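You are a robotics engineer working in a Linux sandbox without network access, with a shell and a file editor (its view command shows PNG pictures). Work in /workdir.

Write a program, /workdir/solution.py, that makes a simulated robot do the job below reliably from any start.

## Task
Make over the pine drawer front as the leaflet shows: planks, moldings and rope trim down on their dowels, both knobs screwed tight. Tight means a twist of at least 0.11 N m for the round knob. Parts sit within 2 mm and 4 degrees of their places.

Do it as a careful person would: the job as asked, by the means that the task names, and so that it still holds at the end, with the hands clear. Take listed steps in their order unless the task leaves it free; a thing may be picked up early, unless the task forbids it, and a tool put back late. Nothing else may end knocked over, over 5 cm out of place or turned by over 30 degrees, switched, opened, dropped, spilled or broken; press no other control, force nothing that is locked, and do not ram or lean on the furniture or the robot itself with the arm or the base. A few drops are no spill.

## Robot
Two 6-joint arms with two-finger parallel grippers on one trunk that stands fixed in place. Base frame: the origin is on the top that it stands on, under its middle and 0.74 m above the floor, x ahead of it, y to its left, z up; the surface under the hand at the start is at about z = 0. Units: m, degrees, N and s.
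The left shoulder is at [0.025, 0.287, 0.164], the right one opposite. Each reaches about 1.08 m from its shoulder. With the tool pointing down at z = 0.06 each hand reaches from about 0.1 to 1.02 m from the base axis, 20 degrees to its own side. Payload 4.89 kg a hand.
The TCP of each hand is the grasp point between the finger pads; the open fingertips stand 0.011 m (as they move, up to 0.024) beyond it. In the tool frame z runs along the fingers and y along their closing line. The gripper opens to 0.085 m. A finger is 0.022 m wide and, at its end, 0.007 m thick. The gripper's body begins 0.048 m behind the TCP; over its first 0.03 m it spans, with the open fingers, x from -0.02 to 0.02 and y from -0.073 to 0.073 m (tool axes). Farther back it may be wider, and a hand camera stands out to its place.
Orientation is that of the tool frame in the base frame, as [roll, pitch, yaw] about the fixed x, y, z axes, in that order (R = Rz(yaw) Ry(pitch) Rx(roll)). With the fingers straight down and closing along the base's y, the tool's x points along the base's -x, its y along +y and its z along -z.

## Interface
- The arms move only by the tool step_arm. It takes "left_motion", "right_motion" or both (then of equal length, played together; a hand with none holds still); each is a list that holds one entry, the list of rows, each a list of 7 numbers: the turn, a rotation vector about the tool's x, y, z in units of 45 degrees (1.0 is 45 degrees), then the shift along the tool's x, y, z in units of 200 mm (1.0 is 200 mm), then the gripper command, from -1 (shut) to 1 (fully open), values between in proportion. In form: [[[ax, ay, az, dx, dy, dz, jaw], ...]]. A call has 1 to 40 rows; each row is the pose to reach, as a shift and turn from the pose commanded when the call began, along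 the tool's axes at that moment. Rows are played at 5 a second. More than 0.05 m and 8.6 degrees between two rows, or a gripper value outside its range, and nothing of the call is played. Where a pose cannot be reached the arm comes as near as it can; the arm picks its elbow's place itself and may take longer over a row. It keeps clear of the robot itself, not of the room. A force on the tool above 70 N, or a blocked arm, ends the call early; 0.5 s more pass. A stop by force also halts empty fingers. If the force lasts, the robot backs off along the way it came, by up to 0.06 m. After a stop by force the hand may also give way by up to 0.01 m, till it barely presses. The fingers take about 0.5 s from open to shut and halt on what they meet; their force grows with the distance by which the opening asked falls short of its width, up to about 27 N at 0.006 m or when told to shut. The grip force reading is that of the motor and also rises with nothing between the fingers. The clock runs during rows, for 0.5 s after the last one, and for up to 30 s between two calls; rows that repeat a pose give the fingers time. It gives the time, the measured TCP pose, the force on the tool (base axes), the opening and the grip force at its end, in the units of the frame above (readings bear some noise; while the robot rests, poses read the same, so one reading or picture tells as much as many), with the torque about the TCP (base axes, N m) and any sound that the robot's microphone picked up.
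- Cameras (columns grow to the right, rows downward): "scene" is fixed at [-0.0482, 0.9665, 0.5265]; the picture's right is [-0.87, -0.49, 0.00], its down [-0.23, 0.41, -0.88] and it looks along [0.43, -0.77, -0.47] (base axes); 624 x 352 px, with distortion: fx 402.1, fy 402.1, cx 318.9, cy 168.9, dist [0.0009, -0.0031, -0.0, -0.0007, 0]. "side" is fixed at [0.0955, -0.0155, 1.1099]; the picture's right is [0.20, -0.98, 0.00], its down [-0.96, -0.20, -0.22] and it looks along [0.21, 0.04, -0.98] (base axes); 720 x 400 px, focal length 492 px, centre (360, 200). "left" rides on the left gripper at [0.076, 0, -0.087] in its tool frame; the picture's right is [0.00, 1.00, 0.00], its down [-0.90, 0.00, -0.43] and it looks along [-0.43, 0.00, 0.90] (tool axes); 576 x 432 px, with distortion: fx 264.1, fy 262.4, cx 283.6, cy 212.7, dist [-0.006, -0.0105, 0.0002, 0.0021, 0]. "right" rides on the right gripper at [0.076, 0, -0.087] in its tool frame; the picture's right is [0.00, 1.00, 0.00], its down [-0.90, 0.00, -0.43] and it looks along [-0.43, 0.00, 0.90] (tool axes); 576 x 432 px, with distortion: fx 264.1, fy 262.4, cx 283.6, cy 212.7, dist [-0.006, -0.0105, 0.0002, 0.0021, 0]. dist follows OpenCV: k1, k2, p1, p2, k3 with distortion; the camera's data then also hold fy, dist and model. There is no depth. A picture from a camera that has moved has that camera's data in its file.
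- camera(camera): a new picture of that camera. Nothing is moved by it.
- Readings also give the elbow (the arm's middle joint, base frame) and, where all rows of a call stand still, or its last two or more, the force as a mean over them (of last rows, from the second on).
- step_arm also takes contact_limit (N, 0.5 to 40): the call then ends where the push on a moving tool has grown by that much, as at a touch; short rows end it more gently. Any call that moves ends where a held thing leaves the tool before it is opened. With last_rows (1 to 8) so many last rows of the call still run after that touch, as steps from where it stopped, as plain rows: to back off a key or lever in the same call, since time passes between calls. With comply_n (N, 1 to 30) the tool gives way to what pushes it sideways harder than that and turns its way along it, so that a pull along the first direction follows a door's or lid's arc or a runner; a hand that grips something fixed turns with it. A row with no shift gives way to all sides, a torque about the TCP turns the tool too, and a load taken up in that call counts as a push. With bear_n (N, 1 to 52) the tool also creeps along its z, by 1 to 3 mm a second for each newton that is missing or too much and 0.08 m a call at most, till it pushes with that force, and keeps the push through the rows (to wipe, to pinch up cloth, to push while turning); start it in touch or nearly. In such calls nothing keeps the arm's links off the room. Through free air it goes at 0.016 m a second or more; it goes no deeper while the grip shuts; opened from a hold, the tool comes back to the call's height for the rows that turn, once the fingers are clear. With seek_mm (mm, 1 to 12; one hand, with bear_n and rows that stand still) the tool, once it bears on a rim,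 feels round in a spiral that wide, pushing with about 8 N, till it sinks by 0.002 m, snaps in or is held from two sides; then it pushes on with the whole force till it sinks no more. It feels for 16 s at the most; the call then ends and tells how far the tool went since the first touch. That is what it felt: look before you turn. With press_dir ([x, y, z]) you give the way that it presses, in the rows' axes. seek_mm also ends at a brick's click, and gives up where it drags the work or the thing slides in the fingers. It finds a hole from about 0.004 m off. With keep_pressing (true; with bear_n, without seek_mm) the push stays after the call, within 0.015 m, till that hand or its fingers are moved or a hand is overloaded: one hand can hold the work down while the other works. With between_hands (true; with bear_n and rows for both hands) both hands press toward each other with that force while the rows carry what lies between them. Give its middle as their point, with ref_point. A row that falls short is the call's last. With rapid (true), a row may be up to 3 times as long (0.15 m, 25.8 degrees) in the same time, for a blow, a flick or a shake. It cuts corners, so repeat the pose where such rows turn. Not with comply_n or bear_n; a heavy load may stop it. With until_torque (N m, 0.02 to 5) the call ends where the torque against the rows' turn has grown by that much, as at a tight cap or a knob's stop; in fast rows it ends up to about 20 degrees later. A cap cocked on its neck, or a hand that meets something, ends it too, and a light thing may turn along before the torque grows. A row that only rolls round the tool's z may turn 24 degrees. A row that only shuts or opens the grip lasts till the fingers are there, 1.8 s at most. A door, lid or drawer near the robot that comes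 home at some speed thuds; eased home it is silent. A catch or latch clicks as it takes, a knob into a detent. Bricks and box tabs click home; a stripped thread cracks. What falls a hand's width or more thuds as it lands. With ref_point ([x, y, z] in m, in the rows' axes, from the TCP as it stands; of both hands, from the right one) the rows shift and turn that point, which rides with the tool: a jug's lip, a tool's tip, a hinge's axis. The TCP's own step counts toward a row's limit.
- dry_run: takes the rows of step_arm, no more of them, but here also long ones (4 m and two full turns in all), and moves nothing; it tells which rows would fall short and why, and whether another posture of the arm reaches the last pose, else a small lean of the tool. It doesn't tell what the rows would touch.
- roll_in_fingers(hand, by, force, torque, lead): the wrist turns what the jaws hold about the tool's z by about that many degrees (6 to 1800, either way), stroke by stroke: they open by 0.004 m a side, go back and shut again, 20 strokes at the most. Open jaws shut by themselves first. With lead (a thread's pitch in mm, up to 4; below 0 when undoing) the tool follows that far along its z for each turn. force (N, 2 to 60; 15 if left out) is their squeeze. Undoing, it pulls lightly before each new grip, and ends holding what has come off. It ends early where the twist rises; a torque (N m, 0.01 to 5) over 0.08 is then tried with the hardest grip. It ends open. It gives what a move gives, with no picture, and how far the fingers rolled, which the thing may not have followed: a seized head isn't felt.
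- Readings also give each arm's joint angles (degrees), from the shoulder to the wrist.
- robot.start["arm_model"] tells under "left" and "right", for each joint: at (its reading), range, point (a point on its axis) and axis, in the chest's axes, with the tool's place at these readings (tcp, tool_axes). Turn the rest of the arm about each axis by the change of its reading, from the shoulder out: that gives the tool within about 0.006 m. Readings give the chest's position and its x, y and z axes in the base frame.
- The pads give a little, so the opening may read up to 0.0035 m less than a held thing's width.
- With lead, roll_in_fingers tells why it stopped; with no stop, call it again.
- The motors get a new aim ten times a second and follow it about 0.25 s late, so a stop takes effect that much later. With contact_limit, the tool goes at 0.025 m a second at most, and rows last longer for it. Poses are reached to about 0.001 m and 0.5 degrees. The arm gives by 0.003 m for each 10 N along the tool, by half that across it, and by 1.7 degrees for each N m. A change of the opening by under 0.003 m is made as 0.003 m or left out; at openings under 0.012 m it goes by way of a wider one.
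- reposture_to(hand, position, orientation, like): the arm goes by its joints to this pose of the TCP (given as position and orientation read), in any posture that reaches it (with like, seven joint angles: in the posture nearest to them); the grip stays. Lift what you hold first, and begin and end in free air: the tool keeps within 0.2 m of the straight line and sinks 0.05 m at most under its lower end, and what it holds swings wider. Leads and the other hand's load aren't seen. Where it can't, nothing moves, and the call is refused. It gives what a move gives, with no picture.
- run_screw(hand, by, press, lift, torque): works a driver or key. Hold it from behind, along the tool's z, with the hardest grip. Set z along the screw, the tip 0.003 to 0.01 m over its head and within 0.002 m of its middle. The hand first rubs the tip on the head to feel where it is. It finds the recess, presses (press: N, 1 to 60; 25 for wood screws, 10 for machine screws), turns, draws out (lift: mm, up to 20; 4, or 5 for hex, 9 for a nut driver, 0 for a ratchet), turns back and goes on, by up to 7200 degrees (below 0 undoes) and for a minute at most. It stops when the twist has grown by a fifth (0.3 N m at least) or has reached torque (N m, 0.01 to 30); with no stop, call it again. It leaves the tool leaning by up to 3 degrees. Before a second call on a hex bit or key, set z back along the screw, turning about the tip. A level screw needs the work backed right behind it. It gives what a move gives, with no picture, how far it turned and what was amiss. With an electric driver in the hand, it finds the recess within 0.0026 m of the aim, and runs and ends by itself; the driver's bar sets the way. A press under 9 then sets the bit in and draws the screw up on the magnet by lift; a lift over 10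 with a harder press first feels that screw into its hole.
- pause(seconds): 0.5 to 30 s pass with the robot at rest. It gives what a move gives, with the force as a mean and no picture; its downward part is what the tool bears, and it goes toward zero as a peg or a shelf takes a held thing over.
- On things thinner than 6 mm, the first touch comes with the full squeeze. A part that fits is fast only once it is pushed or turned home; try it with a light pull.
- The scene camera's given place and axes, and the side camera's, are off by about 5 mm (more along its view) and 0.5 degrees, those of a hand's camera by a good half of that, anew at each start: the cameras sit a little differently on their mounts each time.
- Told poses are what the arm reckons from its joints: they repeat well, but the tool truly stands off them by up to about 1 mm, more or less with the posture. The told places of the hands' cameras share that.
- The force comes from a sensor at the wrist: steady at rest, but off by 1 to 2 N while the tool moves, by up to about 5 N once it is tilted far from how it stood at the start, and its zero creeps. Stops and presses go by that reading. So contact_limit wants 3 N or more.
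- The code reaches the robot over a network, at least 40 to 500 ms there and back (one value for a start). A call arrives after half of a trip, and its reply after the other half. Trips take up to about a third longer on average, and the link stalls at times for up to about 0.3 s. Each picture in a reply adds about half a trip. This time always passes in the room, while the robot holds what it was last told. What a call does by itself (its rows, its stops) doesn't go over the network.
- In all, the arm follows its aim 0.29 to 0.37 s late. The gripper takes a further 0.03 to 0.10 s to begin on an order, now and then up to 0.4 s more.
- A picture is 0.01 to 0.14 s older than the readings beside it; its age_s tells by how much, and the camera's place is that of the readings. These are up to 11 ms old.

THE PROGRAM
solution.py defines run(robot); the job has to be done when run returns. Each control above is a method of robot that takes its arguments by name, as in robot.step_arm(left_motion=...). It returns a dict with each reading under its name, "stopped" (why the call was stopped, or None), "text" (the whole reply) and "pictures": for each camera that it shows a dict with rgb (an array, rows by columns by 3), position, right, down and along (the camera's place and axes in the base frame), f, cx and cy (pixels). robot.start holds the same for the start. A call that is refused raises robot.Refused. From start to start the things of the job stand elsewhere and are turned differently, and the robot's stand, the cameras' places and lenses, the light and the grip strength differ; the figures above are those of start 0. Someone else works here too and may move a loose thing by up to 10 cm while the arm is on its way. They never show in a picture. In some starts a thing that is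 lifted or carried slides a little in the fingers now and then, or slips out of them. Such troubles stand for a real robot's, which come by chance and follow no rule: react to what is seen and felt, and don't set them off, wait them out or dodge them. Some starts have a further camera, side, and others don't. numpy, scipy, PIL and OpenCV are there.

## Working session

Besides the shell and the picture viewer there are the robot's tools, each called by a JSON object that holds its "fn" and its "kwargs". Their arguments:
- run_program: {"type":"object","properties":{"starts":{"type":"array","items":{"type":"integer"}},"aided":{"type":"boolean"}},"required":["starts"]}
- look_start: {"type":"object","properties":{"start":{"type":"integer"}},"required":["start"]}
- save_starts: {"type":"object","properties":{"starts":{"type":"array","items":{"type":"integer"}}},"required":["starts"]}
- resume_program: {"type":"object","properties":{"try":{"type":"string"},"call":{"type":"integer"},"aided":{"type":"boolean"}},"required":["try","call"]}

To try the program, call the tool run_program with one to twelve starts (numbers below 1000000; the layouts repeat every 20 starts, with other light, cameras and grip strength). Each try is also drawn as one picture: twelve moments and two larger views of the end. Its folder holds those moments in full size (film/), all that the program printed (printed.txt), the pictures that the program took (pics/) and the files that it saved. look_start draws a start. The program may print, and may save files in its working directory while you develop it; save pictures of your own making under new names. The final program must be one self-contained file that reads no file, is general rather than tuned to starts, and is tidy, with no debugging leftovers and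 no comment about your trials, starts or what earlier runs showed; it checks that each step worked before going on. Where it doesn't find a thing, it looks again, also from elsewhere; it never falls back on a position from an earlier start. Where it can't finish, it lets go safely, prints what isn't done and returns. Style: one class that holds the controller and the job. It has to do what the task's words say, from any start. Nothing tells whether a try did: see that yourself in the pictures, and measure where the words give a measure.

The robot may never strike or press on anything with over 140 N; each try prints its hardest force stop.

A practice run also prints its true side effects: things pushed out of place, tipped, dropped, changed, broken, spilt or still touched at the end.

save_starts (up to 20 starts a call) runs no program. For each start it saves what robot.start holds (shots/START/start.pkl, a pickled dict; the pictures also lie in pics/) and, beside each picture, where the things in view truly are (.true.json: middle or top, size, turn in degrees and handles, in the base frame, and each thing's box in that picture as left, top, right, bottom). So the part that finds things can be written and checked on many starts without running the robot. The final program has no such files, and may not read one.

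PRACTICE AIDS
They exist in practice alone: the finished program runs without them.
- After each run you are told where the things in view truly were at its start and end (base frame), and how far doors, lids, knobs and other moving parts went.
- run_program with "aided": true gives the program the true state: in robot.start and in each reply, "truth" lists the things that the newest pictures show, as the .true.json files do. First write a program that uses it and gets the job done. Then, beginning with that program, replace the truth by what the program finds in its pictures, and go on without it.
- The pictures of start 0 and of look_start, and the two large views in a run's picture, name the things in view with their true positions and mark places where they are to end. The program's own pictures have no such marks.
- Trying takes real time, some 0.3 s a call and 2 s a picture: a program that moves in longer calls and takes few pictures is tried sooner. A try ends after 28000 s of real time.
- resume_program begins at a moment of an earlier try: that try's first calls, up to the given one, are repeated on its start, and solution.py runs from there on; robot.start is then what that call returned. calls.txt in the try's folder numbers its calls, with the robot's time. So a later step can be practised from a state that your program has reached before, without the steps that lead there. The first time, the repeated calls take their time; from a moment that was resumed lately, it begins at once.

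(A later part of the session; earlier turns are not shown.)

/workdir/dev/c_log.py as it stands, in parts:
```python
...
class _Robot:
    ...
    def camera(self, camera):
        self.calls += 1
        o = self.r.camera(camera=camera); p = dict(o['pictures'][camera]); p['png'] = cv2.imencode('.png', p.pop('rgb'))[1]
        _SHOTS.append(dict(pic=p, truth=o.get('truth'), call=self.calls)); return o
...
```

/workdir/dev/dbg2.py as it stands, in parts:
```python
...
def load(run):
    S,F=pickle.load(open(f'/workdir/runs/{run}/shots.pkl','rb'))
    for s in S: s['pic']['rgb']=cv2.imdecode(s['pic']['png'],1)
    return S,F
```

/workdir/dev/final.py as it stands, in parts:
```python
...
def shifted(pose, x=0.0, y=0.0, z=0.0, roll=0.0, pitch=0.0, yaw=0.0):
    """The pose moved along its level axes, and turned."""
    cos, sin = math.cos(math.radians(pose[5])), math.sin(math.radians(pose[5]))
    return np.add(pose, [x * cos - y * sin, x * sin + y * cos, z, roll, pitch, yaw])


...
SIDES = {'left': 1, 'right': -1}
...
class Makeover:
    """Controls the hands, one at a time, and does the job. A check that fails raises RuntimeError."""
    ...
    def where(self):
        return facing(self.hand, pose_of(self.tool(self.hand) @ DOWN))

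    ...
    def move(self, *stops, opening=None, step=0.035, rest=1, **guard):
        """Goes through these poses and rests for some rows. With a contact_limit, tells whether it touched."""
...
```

{"fn": "run_program", "kwargs": {"starts": [120,121,122,123,124,125,126,127,128,129]}}

```text
start 120: the program ran to its end; ended at 1615 s after 808 calls; force stops 0; side effects: none; picture: runs/043_start120/film.png
truly, at the start (base frame, m): pine drawer front middle [0.298, 0.073, 0.028], turned -89.0 degrees; long molding middle [0.429, 0.075, 0.018], turned -89.0 degrees; long molding middle [0.483, 0.077, 0.018], turned 91.0 degrees; short molding middle [0.298, -0.147, 0.018], turned -179.0 degrees; short molding middle [0.299, -0.203, 0.018], turned 1.0 degrees; drilled plank middle [0.345, 0.369, 0.015], turned 1.0 degrees; dark plank middle [0.346, 0.302, 0.015], turned 1.0 degrees; dark plank middle [0.356, 0.532, 0.014], turned 13.0 degrees; rope trim middle [0.371, -0.271, 0.017], turned 1.0 degrees; round knob middle [0.433, -0.145, 0.026], turned -89.0 degrees; round knob middle [0.435, -0.206, 0.026], turned -89.0 degrees; drawer front leaflet middle [0.678, 0.113, 0.133], turned -89.0 degrees; drawer front work board middle [0.363, 0.074, 0.005], turned -89.0 degrees
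truly, at the end (base frame, m): pine drawer front middle [0.294, 0.073, 0.028], turned -89.0 degrees; long molding middle [0.239, 0.072, 0.036], turned -89.0 degrees; long molding middle [0.367, 0.074, 0.036], turned 91.0 degrees; short molding middle [0.3, 0.232, 0.036], turned -179.0 degrees; short molding middle [0.305, -0.086, 0.036], turned 1.0 degrees; drilled plank middle [0.303, 0.073, 0.033], turned -89.0 degrees; dark plank middle [0.338, 0.073, 0.033], turned -89.0 degrees; dark plank middle [0.267, 0.073, 0.033], turned -89.0 degrees; rope trim middle [0.219, 0.072, 0.035], turned 91.0 degrees; round knob middle [0.301, 0.158, 0.056], turned -84.0 degrees; round knob middle [0.304, -0.012, 0.056], turned -63.0 degrees
dark plank: the dark plank does not go onto its pins
dark plank: the dark plank lay askew and is laid flat first
drilled plank: stopped in row 9 (left hand): the held thing left the tool; the commanded pose is now the measured one
drilled plank: the drilled plank lay askew and is laid flat first
long molding: the long molding has moved
The drawer front is made over.

start 121: the program ran to its end; ended at 3087 s after 1264 calls; force stops 0; side effects: none; picture: runs/043_start121/film.png
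truly, at the start (base frame, m): pine drawer front middle [0.297, 0.081, 0.028], turned -93.0 degrees; long molding middle [0.427, 0.074, 0.018], turned -93.0 degrees; long molding middle [0.481, 0.072, 0.018], turned 87.0 degrees; short molding middle [0.28, -0.138, 0.018], turned 177.0 degrees; short molding middle [0.277, -0.194, 0.018], turned -3.0 degrees; drilled plank middle [0.365, 0.373, 0.015], turned -3.0 degrees; dark plank middle [0.361, 0.306, 0.015], turned -3.0 degrees; dark plank middle [0.368, 0.44, 0.015], turned -3.0 degrees; rope trim middle [0.344, -0.267, 0.017], turned -3.0 degrees; round knob middle [0.415, -0.145, 0.026], turned -93.0 degrees; round knob middle [0.412, -0.207, 0.026], turned -93.0 degrees; drawer front leaflet middle [0.673, 0.071, 0.133], turned -90.0 degrees; drawer front work board middle [0.361, 0.078, 0.005], turned -93.0 degrees
truly, at the end (base frame, m): pine drawer front middle [0.295, 0.081, 0.028], turned -92.0 degrees; long molding middle [0.367, 0.078, 0.036], turned 88.0 degrees; long molding middle [0.239, 0.084, 0.036], turned -93.0 degrees; short molding middle [0.296, -0.079, 0.036], turned -2.0 degrees; short molding middle [0.31, 0.24, 0.036], turned 178.0 degrees; drilled plank middle [0.303, 0.081, 0.033], turned 88.0 degrees; dark plank middle [0.338, 0.079, 0.033], turned -92.0 degrees; dark plank middle [0.268, 0.083, 0.033], turned -93.0 degrees; rope trim middle [0.22, 0.084, 0.035], turned 87.0 degrees; round knob middle [0.307, 0.166, 0.056], turned 142.0 degrees; round knob middle [0.286, -0.123, 0.026], turned -177.0 degrees
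drilled plank: stopped in row 10 (left hand): the held thing left the tool; the commanded pose is now the measured one
drilled plank: the drilled plank lay askew and is laid flat first
drilled plank: stopped in row 3 (left hand): the held thing left the tool; the commanded pose is now the measured one
drilled plank: the drilled plank is not down
drilled plank: the drilled plank lay askew and is laid flat first
knob: the knob has slid in the fingers
knob: the knob has slid in the fingers
knob: stopped in row 3 (right hand): the held thing left the tool; the commanded pose is now the measured one
knob: the fingers had no room beside the knob
knob: the knob lay askew and is laid flat first
knob: the knob lay askew and is laid flat first
knob: the knob lay askew and is laid flat first
knob: the knob has slid in the fingers
knob: the knob has slid in the fingers
knob: the knob has slid in the fingers
knob: the knob has slid in the fingers
knob: the knob has slid in the fingers
Not done: knob

start 122: the program ran to its end; ended at 1261 s after 548 calls; force stops 0; side effects: none; picture: runs/043_start122/film.png
truly, at the start (base frame, m): pine drawer front middle [0.307, 0.055, 0.028], turned 87.0 degrees; long molding middle [0.454, 0.1, 0.018], turned -86.0 degrees; long molding middle [0.506, 0.076, 0.018], turned 90.0 degrees; short molding middle [0.317, -0.144, 0.018], turned -180.0 degrees; short molding middle [0.317, -0.199, 0.018], turned 0.0 degrees; drilled plank middle [0.375, 0.371, 0.015], turned 0.0 degrees; dark plank middle [0.375, 0.304, 0.015], turned 0.0 degrees; dark plank middle [0.375, 0.438, 0.015], turned 0.0 degrees; rope trim middle [0.387, -0.269, 0.017], turned 0.0 degrees; round knob middle [0.452, -0.144, 0.026],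 turned -90.0 degrees; round knob middle [0.452, -0.206, 0.026], turned -90.0 degrees; drawer front leaflet middle [0.682, 0.076, 0.133], turned -90.0 degrees; drawer front work board middle [0.387, 0.076, 0.005], turned -90.0 degrees
truly, at the end (base frame, m): pine drawer front middle [0.304, 0.053, 0.028], turned 87.0 degrees; long molding middle [0.232, 0.057, 0.036], turned -93.0 degrees; long molding middle [0.36, 0.05, 0.036], turned 87.0 degrees; short molding middle [0.305, 0.212, 0.036], turned 177.0 degrees; short molding middle [0.288, -0.106, 0.036], turned -3.0 degrees; drilled plank middle [0.296, 0.053, 0.033], turned -93.0 degrees; dark plank middle [0.261, 0.055, 0.033], turned -93.0 degrees; dark plank middle [0.331, 0.051, 0.033], turned -93.0 degrees; rope trim middle [0.38, 0.049, 0.035], turned 87.0 degrees; round knob middle [0.292, -0.032, 0.056], turned -93.0 degrees; round knob middle [0.301, 0.138, 0.056], turned -67.0 degrees
dark plank: the dark plank has moved
knob: the drawer front is not where it was
The drawer front is made over.

start 123: the program ran to its end; ended at 1359 s after 509 calls; force stops 0; side effects: none; picture: runs/043_start123/film.png
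truly, at the start (base frame, m): pine drawer front middle [0.31, 0.02, 0.028], turned -91.0 degrees; long molding middle [0.44, 0.018, 0.018], turned -91.0 degrees; long molding middle [0.507, -0.061, 0.018], turned 94.0 degrees; short molding middle [0.301, -0.2, 0.018], turned 179.0 degrees; short molding middle [0.3, -0.255, 0.018], turned -1.0 degrees; drilled plank middle [0.367, 0.314, 0.015], turned -1.0 degrees; dark plank middle [0.366, 0.247, 0.015], turned -1.0 degrees; dark plank middle [0.368, 0.381, 0.015], turned -1.0 degrees; rope trim middle [0.369, -0.326, 0.017], turned -1.0 degrees; round knob middle [0.436, -0.202, 0.026], turned -91.0 degrees; round knob middle [0.432, -0.28, 0.026], turned -20.0 degrees; drawer front leaflet middle [0.682, 0.01, 0.133], turned -90.0 degrees; drawer front work board middle [0.375, 0.019, 0.005], turned -91.0 degrees
truly, at the end (base frame, m): pine drawer front middle [0.306, 0.018, 0.028], turned -91.0 degrees; long molding middle [0.379, 0.017, 0.036], turned 89.0 degrees; long molding middle [0.25, 0.02, 0.036], turned -91.0 degrees; short molding middle [0.311, -0.141, 0.036], turned -1.0 degrees; short molding middle [0.318, 0.177, 0.036], turned 179.0 degrees; drilled plank middle [0.314, 0.018, 0.033], turned -91.0 degrees; dark plank middle [0.35, 0.017, 0.033], turned -91.0 degrees; dark plank middle [0.279, 0.019, 0.033], turned -91.0 degrees; rope trim middle [0.231, 0.021, 0.035], turned 89.0 degrees; round knob middle [0.312, -0.067, 0.056], turned -83.0 degrees; round knob middle [0.316, 0.103, 0.056], turned -43.0 degrees
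The drawer front is made over.

start 124: the program ran to its end; ended at 1502 s after 652 calls; force stops 0; side effects: none; picture: runs/043_start124/film.png
truly, at the start (base frame, m): pine drawer front middle [0.325, 0.022, 0.028], turned -91.0 degrees; long molding middle [0.456, 0.021, 0.018], turned -91.0 degrees; long molding middle [0.509, 0.02, 0.018], turned 89.0 degrees; short molding middle [0.318, -0.198, 0.018], turned 179.0 degrees; short molding middle [0.317, -0.253, 0.018], turned -1.0 degrees; drilled plank middle [0.382, 0.316, 0.015], turned -1.0 degrees; dark plank middle [0.381, 0.249, 0.015], turned -1.0 degrees; dark plank middle [0.382, 0.383, 0.015], turned -1.0 degrees; rope trim middle [0.386, -0.324, 0.017], turned -1.0 degrees; round knob middle [0.453, -0.199, 0.026], turned -91.0 degrees; round knob middle [0.452, -0.261, 0.026], turned -91.0 degrees; drawer front leaflet middle [0.684, 0.039, 0.133], turned -90.0 degrees; drawer front work board middle [0.39, 0.021, 0.005], turned -91.0 degrees
truly, at the end (base frame, m): pine drawer front middle [0.321, 0.021, 0.028], turned -91.0 degrees; long molding middle [0.394, 0.019, 0.036], turned 89.0 degrees; long molding middle [0.265, 0.021, 0.036], turned -91.0 degrees; short molding middle [0.327, -0.139, 0.036], turned 0.0 degrees; short molding middle [0.332, 0.18, 0.036], turned 179.0 degrees; drilled plank middle [0.33, 0.021, 0.033], turned -91.0 degrees; dark plank middle [0.295, 0.021, 0.033], turned -91.0 degrees; dark plank middle [0.365, 0.02, 0.033], turned -91.0 degrees; rope trim middle [0.246, 0.022, 0.035], turned 89.0 degrees; round knob middle [0.331, 0.105, 0.056], turned -13.0 degrees; round knob middle [0.328, -0.065, 0.056], turned 100.0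 degrees
dark plank: the dark plank does not go onto its pins
dark plank: the dark plank has moved
The drawer front is made over.

start 125: the program ran to its end; ended at 1157 s after 505 calls; force stops 0; side effects: none; picture: runs/043_start125/film.png
truly, at the start (base frame, m): pine drawer front middle [0.304, 0.072, 0.028], turned -89.0 degrees; long molding middle [0.434, 0.076, 0.018], turned -89.0 degrees; long molding middle [0.488, 0.077, 0.018], turned 91.0 degrees; short molding middle [0.304, -0.148, 0.018], turned -179.0 degrees; short molding middle [0.306, -0.203, 0.018], turned 1.0 degrees; drilled plank middle [0.349, 0.369, 0.015], turned 1.0 degrees; dark plank middle [0.351, 0.302, 0.015], turned 1.0 degrees; dark plank middle [0.347, 0.499, 0.015], turned 160.0 degrees; rope trim middle [0.377, -0.271, 0.017], turned 1.0 degrees; round knob middle [0.439, -0.144, 0.026], turned -89.0 degrees; round knob middle [0.441, -0.206, 0.026], turned -89.0 degrees; drawer front leaflet middle [0.682, 0.076, 0.133], turned -90.0 degrees; drawer front work board middle [0.368, 0.074, 0.005], turned -89.0 degrees
truly, at the end (base frame, m): pine drawer front middle [0.301, 0.069, 0.028], turned -89.0 degrees; long molding middle [0.374, 0.071, 0.036], turned 91.0 degrees; long molding middle [0.245, 0.068, 0.036], turned -89.0 degrees; short molding middle [0.305, 0.229, 0.036], turned -179.0 degrees; short molding middle [0.313, -0.09, 0.036], turned 1.0 degrees; drilled plank middle [0.309, 0.07, 0.033], turned -89.0 degrees; dark plank middle [0.344, 0.07, 0.033], turned -89.0 degrees; dark plank middle [0.274, 0.069, 0.033], turned 91.0 degrees; rope trim middle [0.225, 0.068, 0.035], turned 91.0 degrees; round knob middle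 [0.307, 0.155, 0.056], turned -4.0 degrees; round knob middle [0.311, -0.015, 0.056], turned -62.0 degrees
The drawer front is made over.

start 126: the program ran to its end; ended at 1202 s after 549 calls; force stops 0; side effects: none; picture: runs/043_start126/film.png
truly, at the start (base frame, m): pine drawer front middle [0.292, 0.07, 0.028], turned -90.0 degrees; long molding middle [0.423, 0.069, 0.018], turned -90.0 degrees; long molding middle [0.476, 0.068, 0.018], turned 90.0 degrees; short molding middle [0.285, -0.15, 0.018], turned 180.0 degrees; short molding middle [0.285, -0.205, 0.018], turned 0.0 degrees; drilled plank middle [0.348, 0.365, 0.015], turned 0.0 degrees; dark plank middle [0.347, 0.298, 0.015], turned 0.0 degrees; dark plank middle [0.348, 0.432, 0.015], turned 0.0 degrees; rope trim middle [0.354, -0.276, 0.017], turned 0.0 degrees; round knob middle [0.42, -0.151, 0.026], turned -90.0 degrees; round knob middle [0.42, -0.213, 0.026], turned -90.0 degrees; drawer front leaflet middle [0.679, 0.047, 0.133], turned -89.0 degrees
truly, at the end (base frame, m): pine drawer front middle [0.289, 0.068, 0.028], turned -91.0 degrees; long molding middle [0.233, 0.068, 0.036], turned -91.0 degrees; long molding middle [0.361, 0.067, 0.036], turned 89.0 degrees; short molding middle [0.299, 0.227, 0.036], turned 179.0 degrees; short molding middle [0.295, -0.092, 0.036], turned -1.0 degrees; drilled plank middle [0.297, 0.068, 0.033], turned -91.0 degrees; dark plank middle [0.332, 0.067, 0.033], turned -91.0 degrees; dark plank middle [0.262, 0.068, 0.033], turned -91.0 degrees; rope trim middle [0.214, 0.069, 0.035], turned 89.0 degrees; round knob middle [0.298, 0.152, 0.056], turned -96.0 degrees; round knob middle [0.296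, -0.017, 0.056], turned -100.0 degrees
drilled plank: the drilled plank has moved
The drawer front is made over.

start 127: the program ran to its end; ended at 1241 s after 571 calls; force stops 0; side effects: none; picture: runs/043_start127/film.png
truly, at the start (base frame, m): pine drawer front middle [0.272, 0.076, 0.028], turned -90.0 degrees; long molding middle [0.403, 0.076, 0.018], turned -90.0 degrees; long molding middle [0.449, 0.057, 0.018], turned 93.0 degrees; short molding middle [0.267, -0.144, 0.018], turned -180.0 degrees; short molding middle [0.267, -0.199, 0.018], turned 0.0 degrees; drilled plank middle [0.325, 0.371, 0.015], turned 0.0 degrees; dark plank middle [0.325, 0.304, 0.015], turned 0.0 degrees; dark plank middle [0.325, 0.438, 0.015], turned 0.0 degrees; rope trim middle [0.337, -0.269, 0.017], turned 0.0 degrees; round knob middle [0.402, -0.144, 0.026], turned -90.0 degrees; round knob middle [0.417, -0.204, 0.026], turned -69.0 degrees; drawer front leaflet middle [0.628, 0.069, 0.133], turned -90.0 degrees; drawer front work board middle [0.337, 0.076, 0.005], turned -90.0 degrees
truly, at the end (base frame, m): pine drawer front middle [0.27, 0.075, 0.028], turned -90.0 degrees; long molding middle [0.214, 0.075, 0.036], turned -90.0 degrees; long molding middle [0.342, 0.075, 0.036], turned 90.0 degrees; short molding middle [0.278, 0.234, 0.036], turned -180.0 degrees; short molding middle [0.278, -0.084, 0.036], turned 0.0 degrees; drilled plank middle [0.278, 0.075, 0.033], turned -90.0 degrees; dark plank middle [0.243, 0.075, 0.033], turned -90.0 degrees; dark plank middle [0.313, 0.075, 0.033], turned -90.0 degrees; rope trim middle [0.194, 0.075, 0.035], turned 90.0 degrees; round knob middle [0.278, -0.01,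 0.056], turned -134.0 degrees; round knob middle [0.278, 0.16, 0.056], turned 17.0 degrees
knob: no knob is found
The drawer front is made over.

start 128: the program ran to its end; ended at 1416 s after 595 calls; force stops 0; side effects: none; picture: runs/043_start128/film.png
truly, at the start (base frame, m): pine drawer front middle [0.322, 0.076, 0.028], turned -90.0 degrees; long molding middle [0.453, 0.076, 0.018], turned -90.0 degrees; long molding middle [0.506, 0.076, 0.018], turned 90.0 degrees; short molding middle [0.317, -0.144, 0.018], turned -180.0 degrees; short molding middle [0.317, -0.199, 0.018], turned 0.0 degrees; drilled plank middle [0.375, 0.371, 0.015], turned 0.0 degrees; dark plank middle [0.375, 0.304, 0.015], turned 0.0 degrees; dark plank middle [0.382, 0.474, 0.015], turned 161.0 degrees; rope trim middle [0.387, -0.269, 0.017], turned 0.0 degrees; round knob middle [0.452, -0.144, 0.026], turned -90.0 degrees; round knob middle [0.452, -0.206, 0.026], turned -90.0 degrees; drawer front leaflet middle [0.677, 0.081, 0.133], turned -89.0 degrees; drawer front work board middle [0.387, 0.076, 0.005], turned -90.0 degrees
truly, at the end (base frame, m): pine drawer front middle [0.32, 0.074, 0.028], turned -90.0 degrees; long molding middle [0.392, 0.073, 0.036], turned 90.0 degrees; long molding middle [0.264, 0.074, 0.036], turned -90.0 degrees; short molding middle [0.328, 0.233, 0.036], turned 180.0 degrees; short molding middle [0.327, -0.085, 0.036], turned -1.0 degrees; drilled plank middle [0.328, 0.074, 0.033], turned -90.0 degrees; dark plank middle [0.293, 0.074, 0.033], turned -90.0 degrees; dark plank middle [0.362, 0.074, 0.033], turned 90.0 degrees; rope trim middle [0.244, 0.074, 0.035], turned 90.0 degrees;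 round knob middle [0.328, 0.159, 0.056], turned -22.0 degrees; round knob middle [0.327, -0.011, 0.056], turned -65.0 degrees
dark plank: the dark plank has moved
dark plank: the fingers had no room beside the dark plank
knob: the drawer front is not where it was
The drawer front is made over.

start 129: the program ran to its end; ended at 1418 s after 641 calls; force stops 0; side effects: none; picture: runs/043_start129/film.png
truly, at the start (base frame, m): pine drawer front middle [0.293, 0.072, 0.028], turned -91.0 degrees; long molding middle [0.424, 0.07, 0.018], turned -91.0 degrees; long molding middle [0.478, 0.07, 0.018], turned 89.0 degrees; short molding middle [0.286, -0.148, 0.018], turned 179.0 degrees; short molding middle [0.285, -0.203, 0.018], turned -1.0 degrees; drilled plank middle [0.35, 0.366, 0.015], turned -1.0 degrees; dark plank middle [0.349, 0.299, 0.015], turned -1.0 degrees; dark plank middle [0.35, 0.433, 0.015], turned -1.0 degrees; rope trim middle [0.374, -0.263, 0.017], turned 178.0 degrees; round knob middle [0.421, -0.15, 0.026], turned -91.0 degrees; round knob middle [0.42, -0.212, 0.026], turned -91.0 degrees; drawer front leaflet middle [0.668, 0.064, 0.133], turned -88.0 degrees; drawer front work board middle [0.358, 0.071, 0.005], turned -91.0 degrees
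truly, at the end (base frame, m): pine drawer front middle [0.29, 0.07, 0.028], turned -91.0 degrees; long molding middle [0.362, 0.069, 0.036], turned 89.0 degrees; long molding middle [0.234, 0.071, 0.036], turned -91.0 degrees; short molding middle [0.301, 0.229, 0.036], turned 179.0 degrees; short molding middle [0.296, -0.089, 0.036], turned -1.0 degrees; drilled plank middle [0.298, 0.07, 0.033], turned -91.0 degrees; dark plank middle [0.333, 0.069, 0.033], turned -91.0 degrees; dark plank middle [0.263, 0.071, 0.033], turned -91.0 degrees; rope trim middle [0.215, 0.072, 0.035], turned -91.0 degrees; round knob middle [0.299, 0.155, 0.056], turned -8.0 degrees; round knob middle [0.297, -0.015, 0.056], turned -95.0 degrees
dark plank: stopped in row 5 (left hand): the held thing left the tool; the commanded pose is now the measured one
drilled plank: the drilled plank does not go onto its pins
The drawer front is made over.
```

```bash
cd /workdir/runs/043_start121; ls; ls pics | wc -l; ls pics | tail -5; tail -5 calls.txt; grep -n roll calls.txt | head; cat pics/$(ls pics | grep json | tail -1); grep -h -c "does not go onto" ../029_*/printed.txt ../031_*/printed.txt | tr '\n' ' '
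```

```text
calls.txt
film
film.png
pics
printed.txt
solution.py
730
995_right.png
997_right.json
997_right.png
999_right.json
999_right.png
1260 3074.1 s step_arm
1261 3078.4 s step_arm
1262 3080.3 s step_arm
1263 3081.8 s step_arm
1264 3086.7 s step_arm
639:639 1457.5 s roll_in_fingers
645:645 1518.5 s roll_in_fingers
651:651 1580.1 s roll_in_fingers
657:657 1603.9 s roll_in_fingers
{"position": [0.3088, -0.227, 0.1968], "right": [0.001, 1.0, 0.0014], "down": [0.9015, -0.0016, 0.4328], "along": [0.4328, 0.0009, -0.9015], "f": 264.1, "cx": 283.6, "cy": 212.7, "fy": 262.4, "dist": [-0.006, -0.0105, 0.0002, 0.0021, 0], "model": "radial", "age_s": 0.031}0 0 0 0 0 0 0 0 0 0 0 0 0 0 0 0 0 0 0 0 
```

View /workdir/runs/043_start121/film.png

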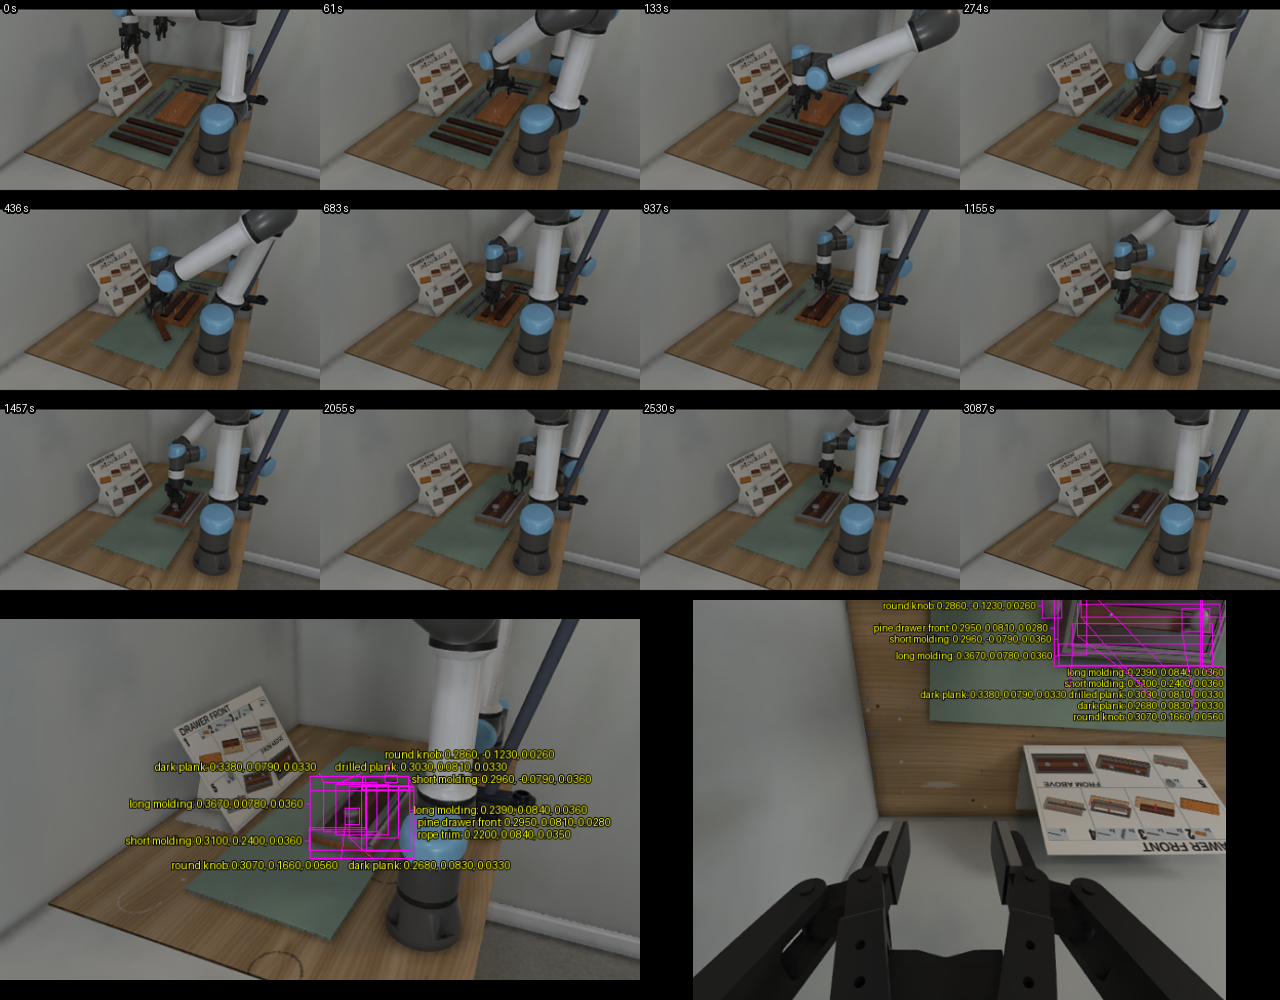

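```bash
cd /workdir/runs/043_start121; python3 - <<'EOF'
import json,glob,os
L=[]
for f in glob.glob('pics/*.json'):
    n=int(os.path.basename(f).split('_')[0]); j=json.load(open(f))
    if n>560 and j['position'][2]<0.2 and j['position'][2]>0.18 and abs(j['position'][2]-0.197)>0.002: L.append((n,os.path.basename(f),j['position'],j['along']))
for l in sorted(L): print(l)
EOF
sed -n 665,712p calls.txt | tr '\n' ';'
```

```text
(598, '598_right.json', [0.2044, -0.1323, 0.1826], [0.4246, -0.0315, -0.9049])
(601, '601_right.json', [0.3581, -0.0409, 0.1819], [-0.4333, 0.025, -0.9009])
(688, '688_right.json', [0.2882, 0.137, 0.1887], [0.2478, 0.3468, -0.9046])
(752, '752_right.json', [0.2735, -0.0281, 0.1887], [0.3093, 0.2965, -0.9035])
(809, '809_right.json', [0.2736, -0.0279, 0.1888], [0.3099, 0.2967, -0.9033])
(862, '862_right.json', [0.271, -0.0293, 0.1896], [0.315, 0.2974, -0.9012])
(1110, '1110_right.json', [0.2729, -0.0294, 0.1893], [0.3097, 0.298, -0.903])
(1163, '1163_right.json', [0.2723, -0.0296, 0.1896], [0.3081, 0.3031, -0.9018])
(1220, '1220_right.json', [0.2729, -0.0285, 0.1893], [0.3109, 0.2985, -0.9023])
(1272, '1272_right.json', [0.2725, -0.0291, 0.189], [0.306, 0.2986, -0.904])
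(1327, '1327_right.json', [0.2719, -0.0292, 0.1887], [0.3139, 0.2989, -0.9012])
665 1625.8 s step_arm;666 1627.3 s step_arm;667 1627.8 s camera;668 1630.3 s step_arm;669 1630.8 s camera;670 1633.3 s step_arm;671 1633.7 s camera;672 1636.1 s step_arm;673 1636.6 s camera;674 1639.1 s step_arm;675 1639.6 s camera;676 1642.0 s step_arm;677 1642.4 s camera;678 1647.5 s step_arm;679 1650.6 s step_arm;680 1652.1 s step_arm;681 1653.8 s step_arm;682 1655.5 s step_arm;683 1657.2 s step_arm;684 1659.0 s step_arm;685 1659.4 s camera;686 1666.4 s step_arm;687 1668.3 s step_arm;688 1670.4 s step_arm;689 1676.0 s step_arm;690 1677.3 s step_arm;691 1679.0 s step_arm;692 1679.5 s camera;693 1681.6 s step_arm;694 1684.5 s step_arm;695 1688.7 s step_arm;696 1690.2 s step_arm;697 1694.5 s step_arm;698 1696.4 s step_arm;699 1697.9 s step_arm;700 1702.8 s step_arm;701 1705.8 s step_arm;702 1706.2 s camera;703 1709.2 s step_arm;704 1709.7 s camera;705 1712.7 s step_arm;706 1713.1 s camera;707 1715.9 s step_arm;708 1716.4 s camera;709 1719.5 s step_arm;710 1720.0 s camera;711 1723.6 s step_arm;712 1726.7 s step_arm;
```

```bash
cd /workdir/dev; cp final.py /workdir/dev/final_v5.py; cat final.py > ../solution.py; cat >> ../solution.py <<'EOF'

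def run(robot):
    st = dict(robot.start)
    class R:
        start = dict(st, pictures={h: robot.camera(camera=h)['pictures'][h] for h in SIDES}); Refused = robot.Refused
        step_arm = robot.step_arm; camera = robot.camera
    j = Makeover(R); j.hand = 'right'; j.aim = j.where(); j.openings['right'] = 0.033
    def show(tag):
        r = j.reading; print(tag, np.round(j.where() * [1e3,1e3,1e3,1,1,1], 1), r['right_wrist_force'], r['right_opening'], r['right_grasp_force'], r['stopped'])
    show('start')
    o = robot.camera(camera='right'); print([(t['name'], t['centre'], t['tilt']) for t in o['truth'] if 'knob' in t['name'] or 'drilled' in t['name']])
    p = j.aim.copy()
    for k in range(1, 11):
        j.move(shifted(p, z=-0.002 * k), rest=2); show(k)
        if k % 3 == 1:
            o = robot.camera(camera='right'); print([(t['name'], t['centre'], t['tilt']) for t in o['truth'] if 'knob' in t['name']])
EOF
```

```text
(no output)
```

{"fn": "resume_program", "kwargs": {"try": "043_start121", "call": 693, "aided": true}}

```text
start 121: the program ran to its end; ended at 1704 s after 17 calls; force stops 0; side effects: front knob1 is still touched; picture: runs/044_start121/film.png
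truly, at the start (base frame, m): pine drawer front middle [0.297, 0.081, 0.028], turned -93.0 degrees; long molding middle [0.427, 0.074, 0.018], turned -93.0 degrees; long molding middle [0.481, 0.072, 0.018], turned 87.0 degrees; short molding middle [0.28, -0.138, 0.018], turned 177.0 degrees; short molding middle [0.277, -0.194, 0.018], turned -3.0 degrees; drilled plank middle [0.365, 0.373, 0.015], turned -3.0 degrees; dark plank middle [0.361, 0.306, 0.015], turned -3.0 degrees; dark plank middle [0.368, 0.44, 0.015], turned -3.0 degrees; rope trim middle [0.344, -0.267, 0.017], turned -3.0 degrees; round knob middle [0.415, -0.145, 0.026], turned -93.0 degrees; round knob middle [0.412, -0.207, 0.026], turned -93.0 degrees; drawer front leaflet middle [0.673, 0.071, 0.133], turned -90.0 degrees; drawer front work board middle [0.361, 0.078, 0.005], turned -93.0 degrees
truly, at the end (base frame, m): pine drawer front middle [0.295, 0.081, 0.028], turned -92.0 degrees; long molding middle [0.367, 0.078, 0.036], turned 88.0 degrees; long molding middle [0.239, 0.083, 0.036], turned -92.0 degrees; short molding middle [0.296, -0.078, 0.036], turned -3.0 degrees; short molding middle [0.31, 0.24, 0.036], turned 178.0 degrees; drilled plank middle [0.303, 0.081, 0.033], turned 88.0 degrees; dark plank middle [0.338, 0.079, 0.033], turned -92.0 degrees; dark plank middle [0.268, 0.082, 0.033], turned -92.0 degrees; rope trim middle [0.22, 0.084, 0.035], turned 87.0 degrees; round knob middle [0.307, 0.166, 0.056], turned 142.0 degrees; round knob middle [0.298, -0.029, 0.056], turned 30.0 degrees; drawer front work board middle [0.361, 0.078, 0.005], turned -93.0 degrees; drawer front leaflet middle [0.673, 0.071, 0.133], turned -90.0 degrees
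start [ 2.981e+02 -2.860e+01  8.950e+01 -2.000e-01  1.000e-01  4.420e+01] [1.6, 0.7, -0.7] 0.0359 5.2 None
[('drilled plank', [0.303, 0.081, 0.033], 0), ('round knob', [0.307, 0.166, 0.056], 0), ('round knob', [0.298, -0.029, 0.064], 0)]
1 [ 2.981e+02 -2.880e+01  8.720e+01 -2.000e-01  1.000e-01  4.420e+01] [1.7, 0.9, -0.7] 0.0359 4.9 None
[('round knob', [0.307, 0.166, 0.056], 0), ('round knob', [0.298, -0.029, 0.062], 0)]
2 [ 2.982e+02 -2.870e+01  8.530e+01 -2.000e-01  1.000e-01  4.420e+01] [1.7, 0.9, -0.6] 0.0359 4.9 None
3 [ 2.983e+02 -2.880e+01  8.350e+01 -2.000e-01  1.000e-01  4.420e+01] [1.8, 1.1, -0.7] 0.0359 5.6 None
4 [ 2.98e+02 -2.86e+01  8.16e+01 -2.00e-01  1.00e-01  4.42e+01] [1.7, 0.8, 0.2] 0.0359 4.9 None
[('round knob', [0.307, 0.166, 0.056], 0), ('round knob', [0.298, -0.029, 0.056], 0)]
5 [ 2.983e+02 -2.870e+01  8.090e+01 -2.000e-01  1.000e-01  4.410e+01] [1.8, 0.1, 2.6] 0.0359 5.0 None
6 [ 2.984e+02 -2.860e+01  7.810e+01 -2.000e-01  1.000e-01  4.410e+01] [1.6, 0.5, 2.9] 0.0359 5.1 None
7 [ 2.986e+02 -2.850e+01  7.590e+01 -2.000e-01  1.000e-01  4.410e+01] [1.9, 0.5, 2.5] 0.0359 4.9 None
[('round knob', [0.307, 0.166, 0.056], 0), ('round knob', [0.298, -0.029, 0.056], 0)]
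8 [ 2.982e+02 -2.890e+01  7.380e+01 -2.000e-01  1.000e-01  4.410e+01] [1.6, 0.7, 2.3] 0.0355 4.4 None
9 [ 2.983e+02 -2.870e+01  7.140e+01 -2.000e-01  1.000e-01  4.410e+01] [1.8, 0.8, 2.0] 0.0355 4.4 None
10 [ 2.979e+02 -2.860e+01  6.940e+01 -2.000e-01  1.000e-01  4.410e+01] [1.2, 0.9, 1.6] 0.0355 4.0 None
[('round knob', [0.307, 0.166, 0.056], 0), ('round knob', [0.298, -0.029, 0.056], 0)]
```

```bash
cd /workdir; cp dev/final_v5.py solution.py; cat runs/044_start121/printed.txt | cut -c1-250; python3 - <<'EOF'
import cv2,numpy as np
ims=[cv2.imread('/workdir/runs/043_start121/pics/%s_right.png'%n)[::-1,::-1] for n in (688,752,809,1163)]
cv2.imwrite('/workdir/pics/m1.png',np.clip(1.4*np.vstack([np.hstack(ims[:2]),np.hstack(ims[2:])]),0,255).astype(np.uint8))
EOF
```

```text
start [ 2.981e+02 -2.860e+01  8.950e+01 -2.000e-01  1.000e-01  4.420e+01] [1.6, 0.7, -0.7] 0.0359 5.2 None
[('drilled plank', [0.303, 0.081, 0.033], 0), ('round knob', [0.307, 0.166, 0.056], 0), ('round knob', [0.298, -0.029, 0.064], 0)]
1 [ 2.981e+02 -2.880e+01  8.720e+01 -2.000e-01  1.000e-01  4.420e+01] [1.7, 0.9, -0.7] 0.0359 4.9 None
[('round knob', [0.307, 0.166, 0.056], 0), ('round knob', [0.298, -0.029, 0.062], 0)]
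2 [ 2.982e+02 -2.870e+01  8.530e+01 -2.000e-01  1.000e-01  4.420e+01] [1.7, 0.9, -0.6] 0.0359 4.9 None
3 [ 2.983e+02 -2.880e+01  8.350e+01 -2.000e-01  1.000e-01  4.420e+01] [1.8, 1.1, -0.7] 0.0359 5.6 None
4 [ 2.98e+02 -2.86e+01  8.16e+01 -2.00e-01  1.00e-01  4.42e+01] [1.7, 0.8, 0.2] 0.0359 4.9 None
[('round knob', [0.307, 0.166, 0.056], 0), ('round knob', [0.298, -0.029, 0.056], 0)]
5 [ 2.983e+02 -2.870e+01  8.090e+01 -2.000e-01  1.000e-01  4.410e+01] [1.8, 0.1, 2.6] 0.0359 5.0 None
6 [ 2.984e+02 -2.860e+01  7.810e+01 -2.000e-01  1.000e-01  4.410e+01] [1.6, 0.5, 2.9] 0.0359 5.1 None
7 [ 2.986e+02 -2.850e+01  7.590e+01 -2.000e-01  1.000e-01  4.410e+01] [1.9, 0.5, 2.5] 0.0359 4.9 None
[('round knob', [0.307, 0.166, 0.056], 0), ('round knob', [0.298, -0.029, 0.056], 0)]
8 [ 2.982e+02 -2.890e+01  7.380e+01 -2.000e-01  1.000e-01  4.410e+01] [1.6, 0.7, 2.3] 0.0355 4.4 None
9 [ 2.983e+02 -2.870e+01  7.140e+01 -2.000e-01  1.000e-01  4.410e+01] [1.8, 0.8, 2.0] 0.0355 4.4 None
10 [ 2.979e+02 -2.860e+01  6.940e+01 -2.000e-01  1.000e-01  4.410e+01] [1.2, 0.9, 1.6] 0.0355 4.0 None
[('round knob', [0.307, 0.166, 0.056], 0), ('round knob', [0.298, -0.029, 0.056], 0)]
```

View /workdir/pics/m1.png

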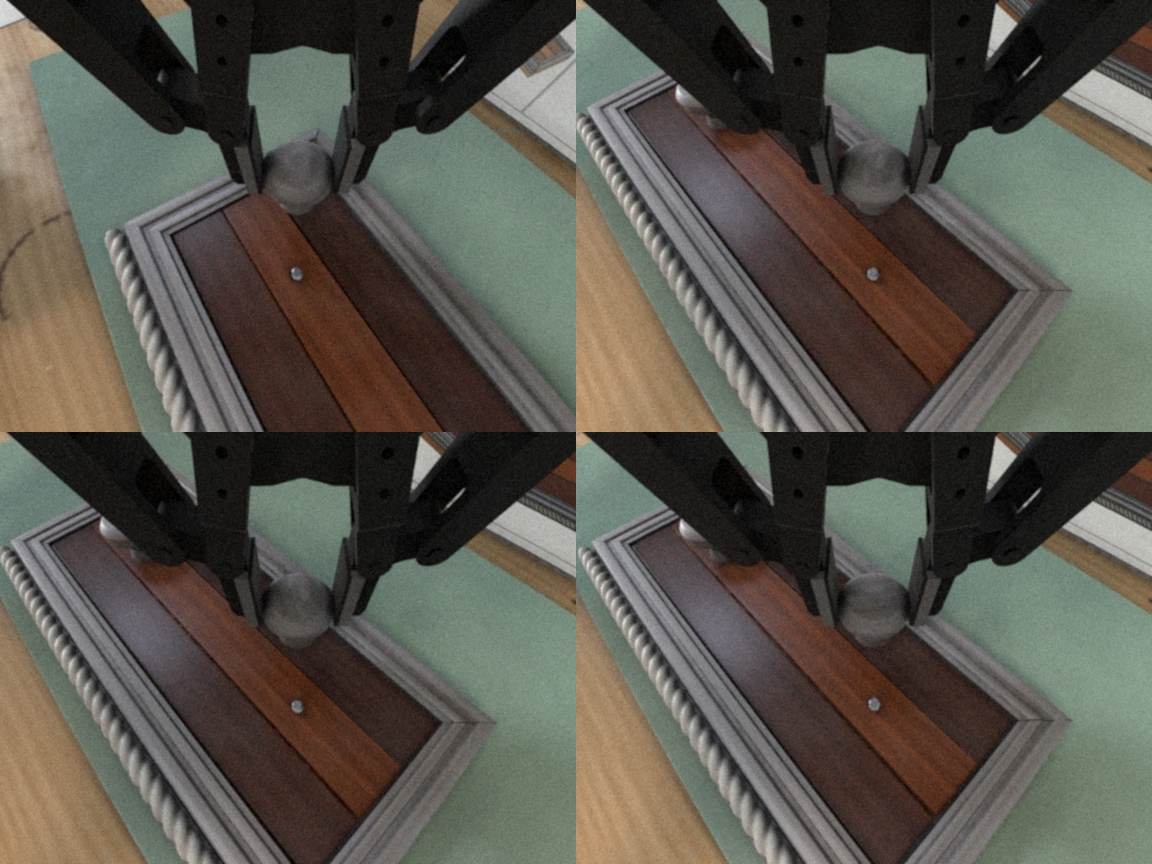

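```bash
cd /workdir/dev; python3 - <<'EOF'
import pickle,glob,numpy as np
for f in sorted(glob.glob('../runs/0[23]*/shots.pkl')):
    if f.split('/')[2]<'029': continue
    S,_=pickle.load(open(f,'rb')); K=[];B={'left':[],'right':[]}
    for s in S:
        if 'read' not in s: continue
        h=s['hand']; o=s['read'][h+'_opening']; g=s['read'][h+'_grasp_force']
        if s['seated']>=8 and 0.034<o<0.0368: K.append((h[0],round(o*1e3,1),g))
        elif o<0.035 and o>0.01 and g>3: B[h].append(g)
    print(f.split('/')[2],K[:4],{h[0]:round(float(np.median(b)),1) for h,b in B.items() if b})
EOF
grep -n -i -E "gentl|squeez|light|soft" /workdir/dev/*.py /workdir/*.md /workdir/dev/*.md /workdir/dev/*.txt 2>/dev/null | grep -v final | cut -c1-220 | head -20; ls
```

```text
029_start100 [('r', 36.0, 19.1), ('r', 35.5, 18.4)] {'l': 40.7, 'r': 40.8}
029_start101 [('r', 36.0, 19.5), ('r', 36.0, 18.9)] {'l': 28.9, 'r': 28.6}
029_start102 [('r', 36.0, 19.3), ('r', 36.0, 19.1)] {'l': 33.7, 'r': 33.8}
029_start103 [('r', 36.0, 16.7), ('r', 36.0, 16.5)] {'l': 43.5, 'r': 43.8}
029_start104 [('r', 36.0, 17.1), ('r', 36.0, 16.6)] {'l': 43.6, 'r': 43.8}
029_start105 [('r', 35.9, 19.6), ('r', 35.9, 20.6)] {'l': 34.4, 'r': 34.5}
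029_start106 [('r', 35.9, 16.9), ('r', 35.9, 16.8)] {'l': 42.6, 'r': 42.8}
029_start107 [('r', 36.0, 18.7), ('r', 36.0, 18.9)] {'l': 40.0, 'r': 39.9}
029_start108 [('r', 35.9, 4.8), ('r', 35.6, 5.0)] {'l': 21.8, 'r': 21.6}
029_start109 [('r', 36.0, 18.0), ('r', 36.0, 18.3)] {'l': 37.5, 'r': 37.9}
031_start110 [('r', 35.7, 17.5), ('r', 35.7, 17.9)] {'l': 31.9, 'r': 31.8}
031_start111 [('r', 35.6, 17.5), ('r', 36.1, 18.2)] {'l': 23.8, 'r': 23.6}
031_start112 [('r', 36.0, 20.6), ('r', 36.0, 20.1)] {'l': 41.9, 'r': 42.0}
031_start113 [('r', 35.5, 17.0), ('r', 36.0, 17.0)] {'l': 37.8, 'r': 37.8}
031_start114 [('r', 36.0, 17.6), ('r', 35.6, 17.8)] {'l': 39.8, 'r': 39.7}
031_start115 [('r', 36.1, 17.7), ('r', 35.6, 20.9)] {'l': 35.8, 'r': 35.8}
031_start116 [('r', 36.0, 18.2), ('r', 35.5, 15.9)] {'l': 26.7, 'r': 26.9}
031_start117 [('r', 35.5, 18.9), ('r', 35.5, 19.1)] {'l': 28.7, 'r': 28.9}
031_start118 [('r', 35.5, 19.2), ('r', 36.0, 18.8)] {'l': 39.5, 'r': 39.7}
031_start119 [('r', 35.6, 19.3), ('r', 36.0, 17.6)] {'l': 38.5, 'r': 38.8}
032_start117 [] {'r': 28.8}
033_start61 [('r', 36.0, 17.0), ('r', 36.0, 20.3)] {'l': 41.8, 'r': 41.7}
033_start64 [('r', 35.5, 17.6), ('r', 35.5, 18.1)] {'l': 32.0, 'r': 31.8}
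033_start67 [('r', 35.6, 18.0), ('r', 36.0, 18.3)] {'l': 30.6, 'r': 30.8}
033_start73 [('r', 35.6, 19.5), ('r', 35.6, 20.4)] {'l': 34.8, 'r': 34.8}
033_start75 [('r', 36.0, 19.6), ('r', 36.0, 18.7)] {'l': 33.7, 'r': 34.0}
033_start78 [('r', 36.0, 17.3), ('r', 35.6, 20.4)] {'l': 35.8, 'r': 35.7}
034_start67 [] {}
035_start60 [('r', 36.0, 18.6), ('r', 35.5, 17.5)] {'l': 27.7, 'r': 27.9}
035_start62 [] {'l': 28.2}
035_start70 [('r', 36.0, 17.9), ('r', 36.0, 18.0)] {'l': 31.7, 'r': 31.8}
035_start72 [('r', 36.0, 18.8), ('r', 36.0, 18.9)] {'l': 38.7, 'r': 38.7}
035_start76 [('r', 36.0, 4.8), ('r', 35.6, 4.0), ('r', 36.0, 5.0), ('r', 36.0, 5.3)] {'l': 20.6, 'r': 20.7}
035_start77 [('r', 35.5, 17.5), ('r', 35.9, 17.9)] {'l': 37.5, 'r': 37.6}
035_start87 [] {'l': 35.5}
035_start93 [('r', 36.0, 18.1), ('r', 36.0, 16.1)] {'l': 26.7, 'r': 26.9}
038_start62 [('r', 35.5, 18.6)] {'l': 27.6, 'r': 27.9}
038_start65 [('r', 35.7, 16.4), ('r', 36.0, 18.3)] {'l': 24.8, 'r': 24.9}
038_start66 [] {'l': 32.7, 'r': 32.8}
038_start68 [('r', 35.9, 18.1), ('r', 35.9, 18.9)] {'l': 28.4, 'r': 28.7}
038_start69 [('r', 35.6, 19.4)] {'l': 33.9, 'r': 33.8}
038_start70 [('r', 35.5, 17.5), ('r', 36.0, 17.7)] {'l': 31.7, 'r': 31.8}
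038_start71 [('r', 36.1, 18.1), ('r', 36.1, 19.0)] {'l': 39.8, 'r': 39.7}
038_start87 [('r', 36.1, 16.9), ('r', 36.1, 18.0)] {'l': 35.9, 'r': 36.0}
039_start66 [] {'l': 32.8, 'r': 33.0}
/workdir/dev/a_vision.py:487:        if tint == 'pine' and known:   # in the light off the board, a plank's side looks like pine
/workdir/dev/a_vision.py:568:    """Small light and dark spots along the middle of a bar's top, and how far along it each column lies."""
/workdir/dev/a_vision_v2.py:566:    """Small light and dark spots along the middle of a bar's top, and how far along it each column lies."""
/workdir/dev/a_vision_v3.py:563:    """Small light and dark spots along the middle of a bar's top, and how far along it each column lies."""
/workdir/dev/a_vision_v4.py:562:    """Small light and dark spots along the middle of a bar's top, and how far along it each column lies."""
/workdir/dev/a_vision_v5.py:487:        if tint == 'pine' and known:   # in the light off the board, a plank's side looks like pine
/workdir/dev/a_vision_v5.py:568:    """Small light and dark spots along the middle of a bar's top, and how far along it each column lies."""
a_vision.py
a_vision_v1.py
a_vision_v2.py
a_vision_v3.py
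a_vision_v4.py
a_vision_v5.py
b_job.py
b_job_v1.py
b_job_v2.py
b_job_v3.py
b_job_v4.py
b_job_v5.py
ba_left.pkl
ba_right.pkl
base.py
c_log.py
ctl0.py
dbg.py
dbg2.py
ex1.py
ex10.py
ex11.py
ex12.py
ex13.py
ex14.py
ex15.py
ex2.py
ex3.py
ex4.py
ex5.py
ex6.py
ex7.py
ex8.py
ex9.py
final.py
final_v5.py
mk.sh
mont.py
mt6.pkl
rep.sh
res.sh
show.py
sub.py
t1.py
t10.py
t11.py
t12.py
t13.py
t14.py
t15.py
t16.py
t17.py
t18.py
t2.py
t20.py
t21.py
t22.py
t23.py
t24.py
t25.py
t26.py
t27.py
t28.py
t29.py
t3.py
t30.py
t31.py
t32.py
t33.py
t34.py
t35.py
t36.py
t37.py
t38.py
t39.py
t4.py
t40.py
t41.py
t42.py
t43.py
t5.py
t6.py
t7.py
t8.py
t9.py
v_core.py
vis.py
```

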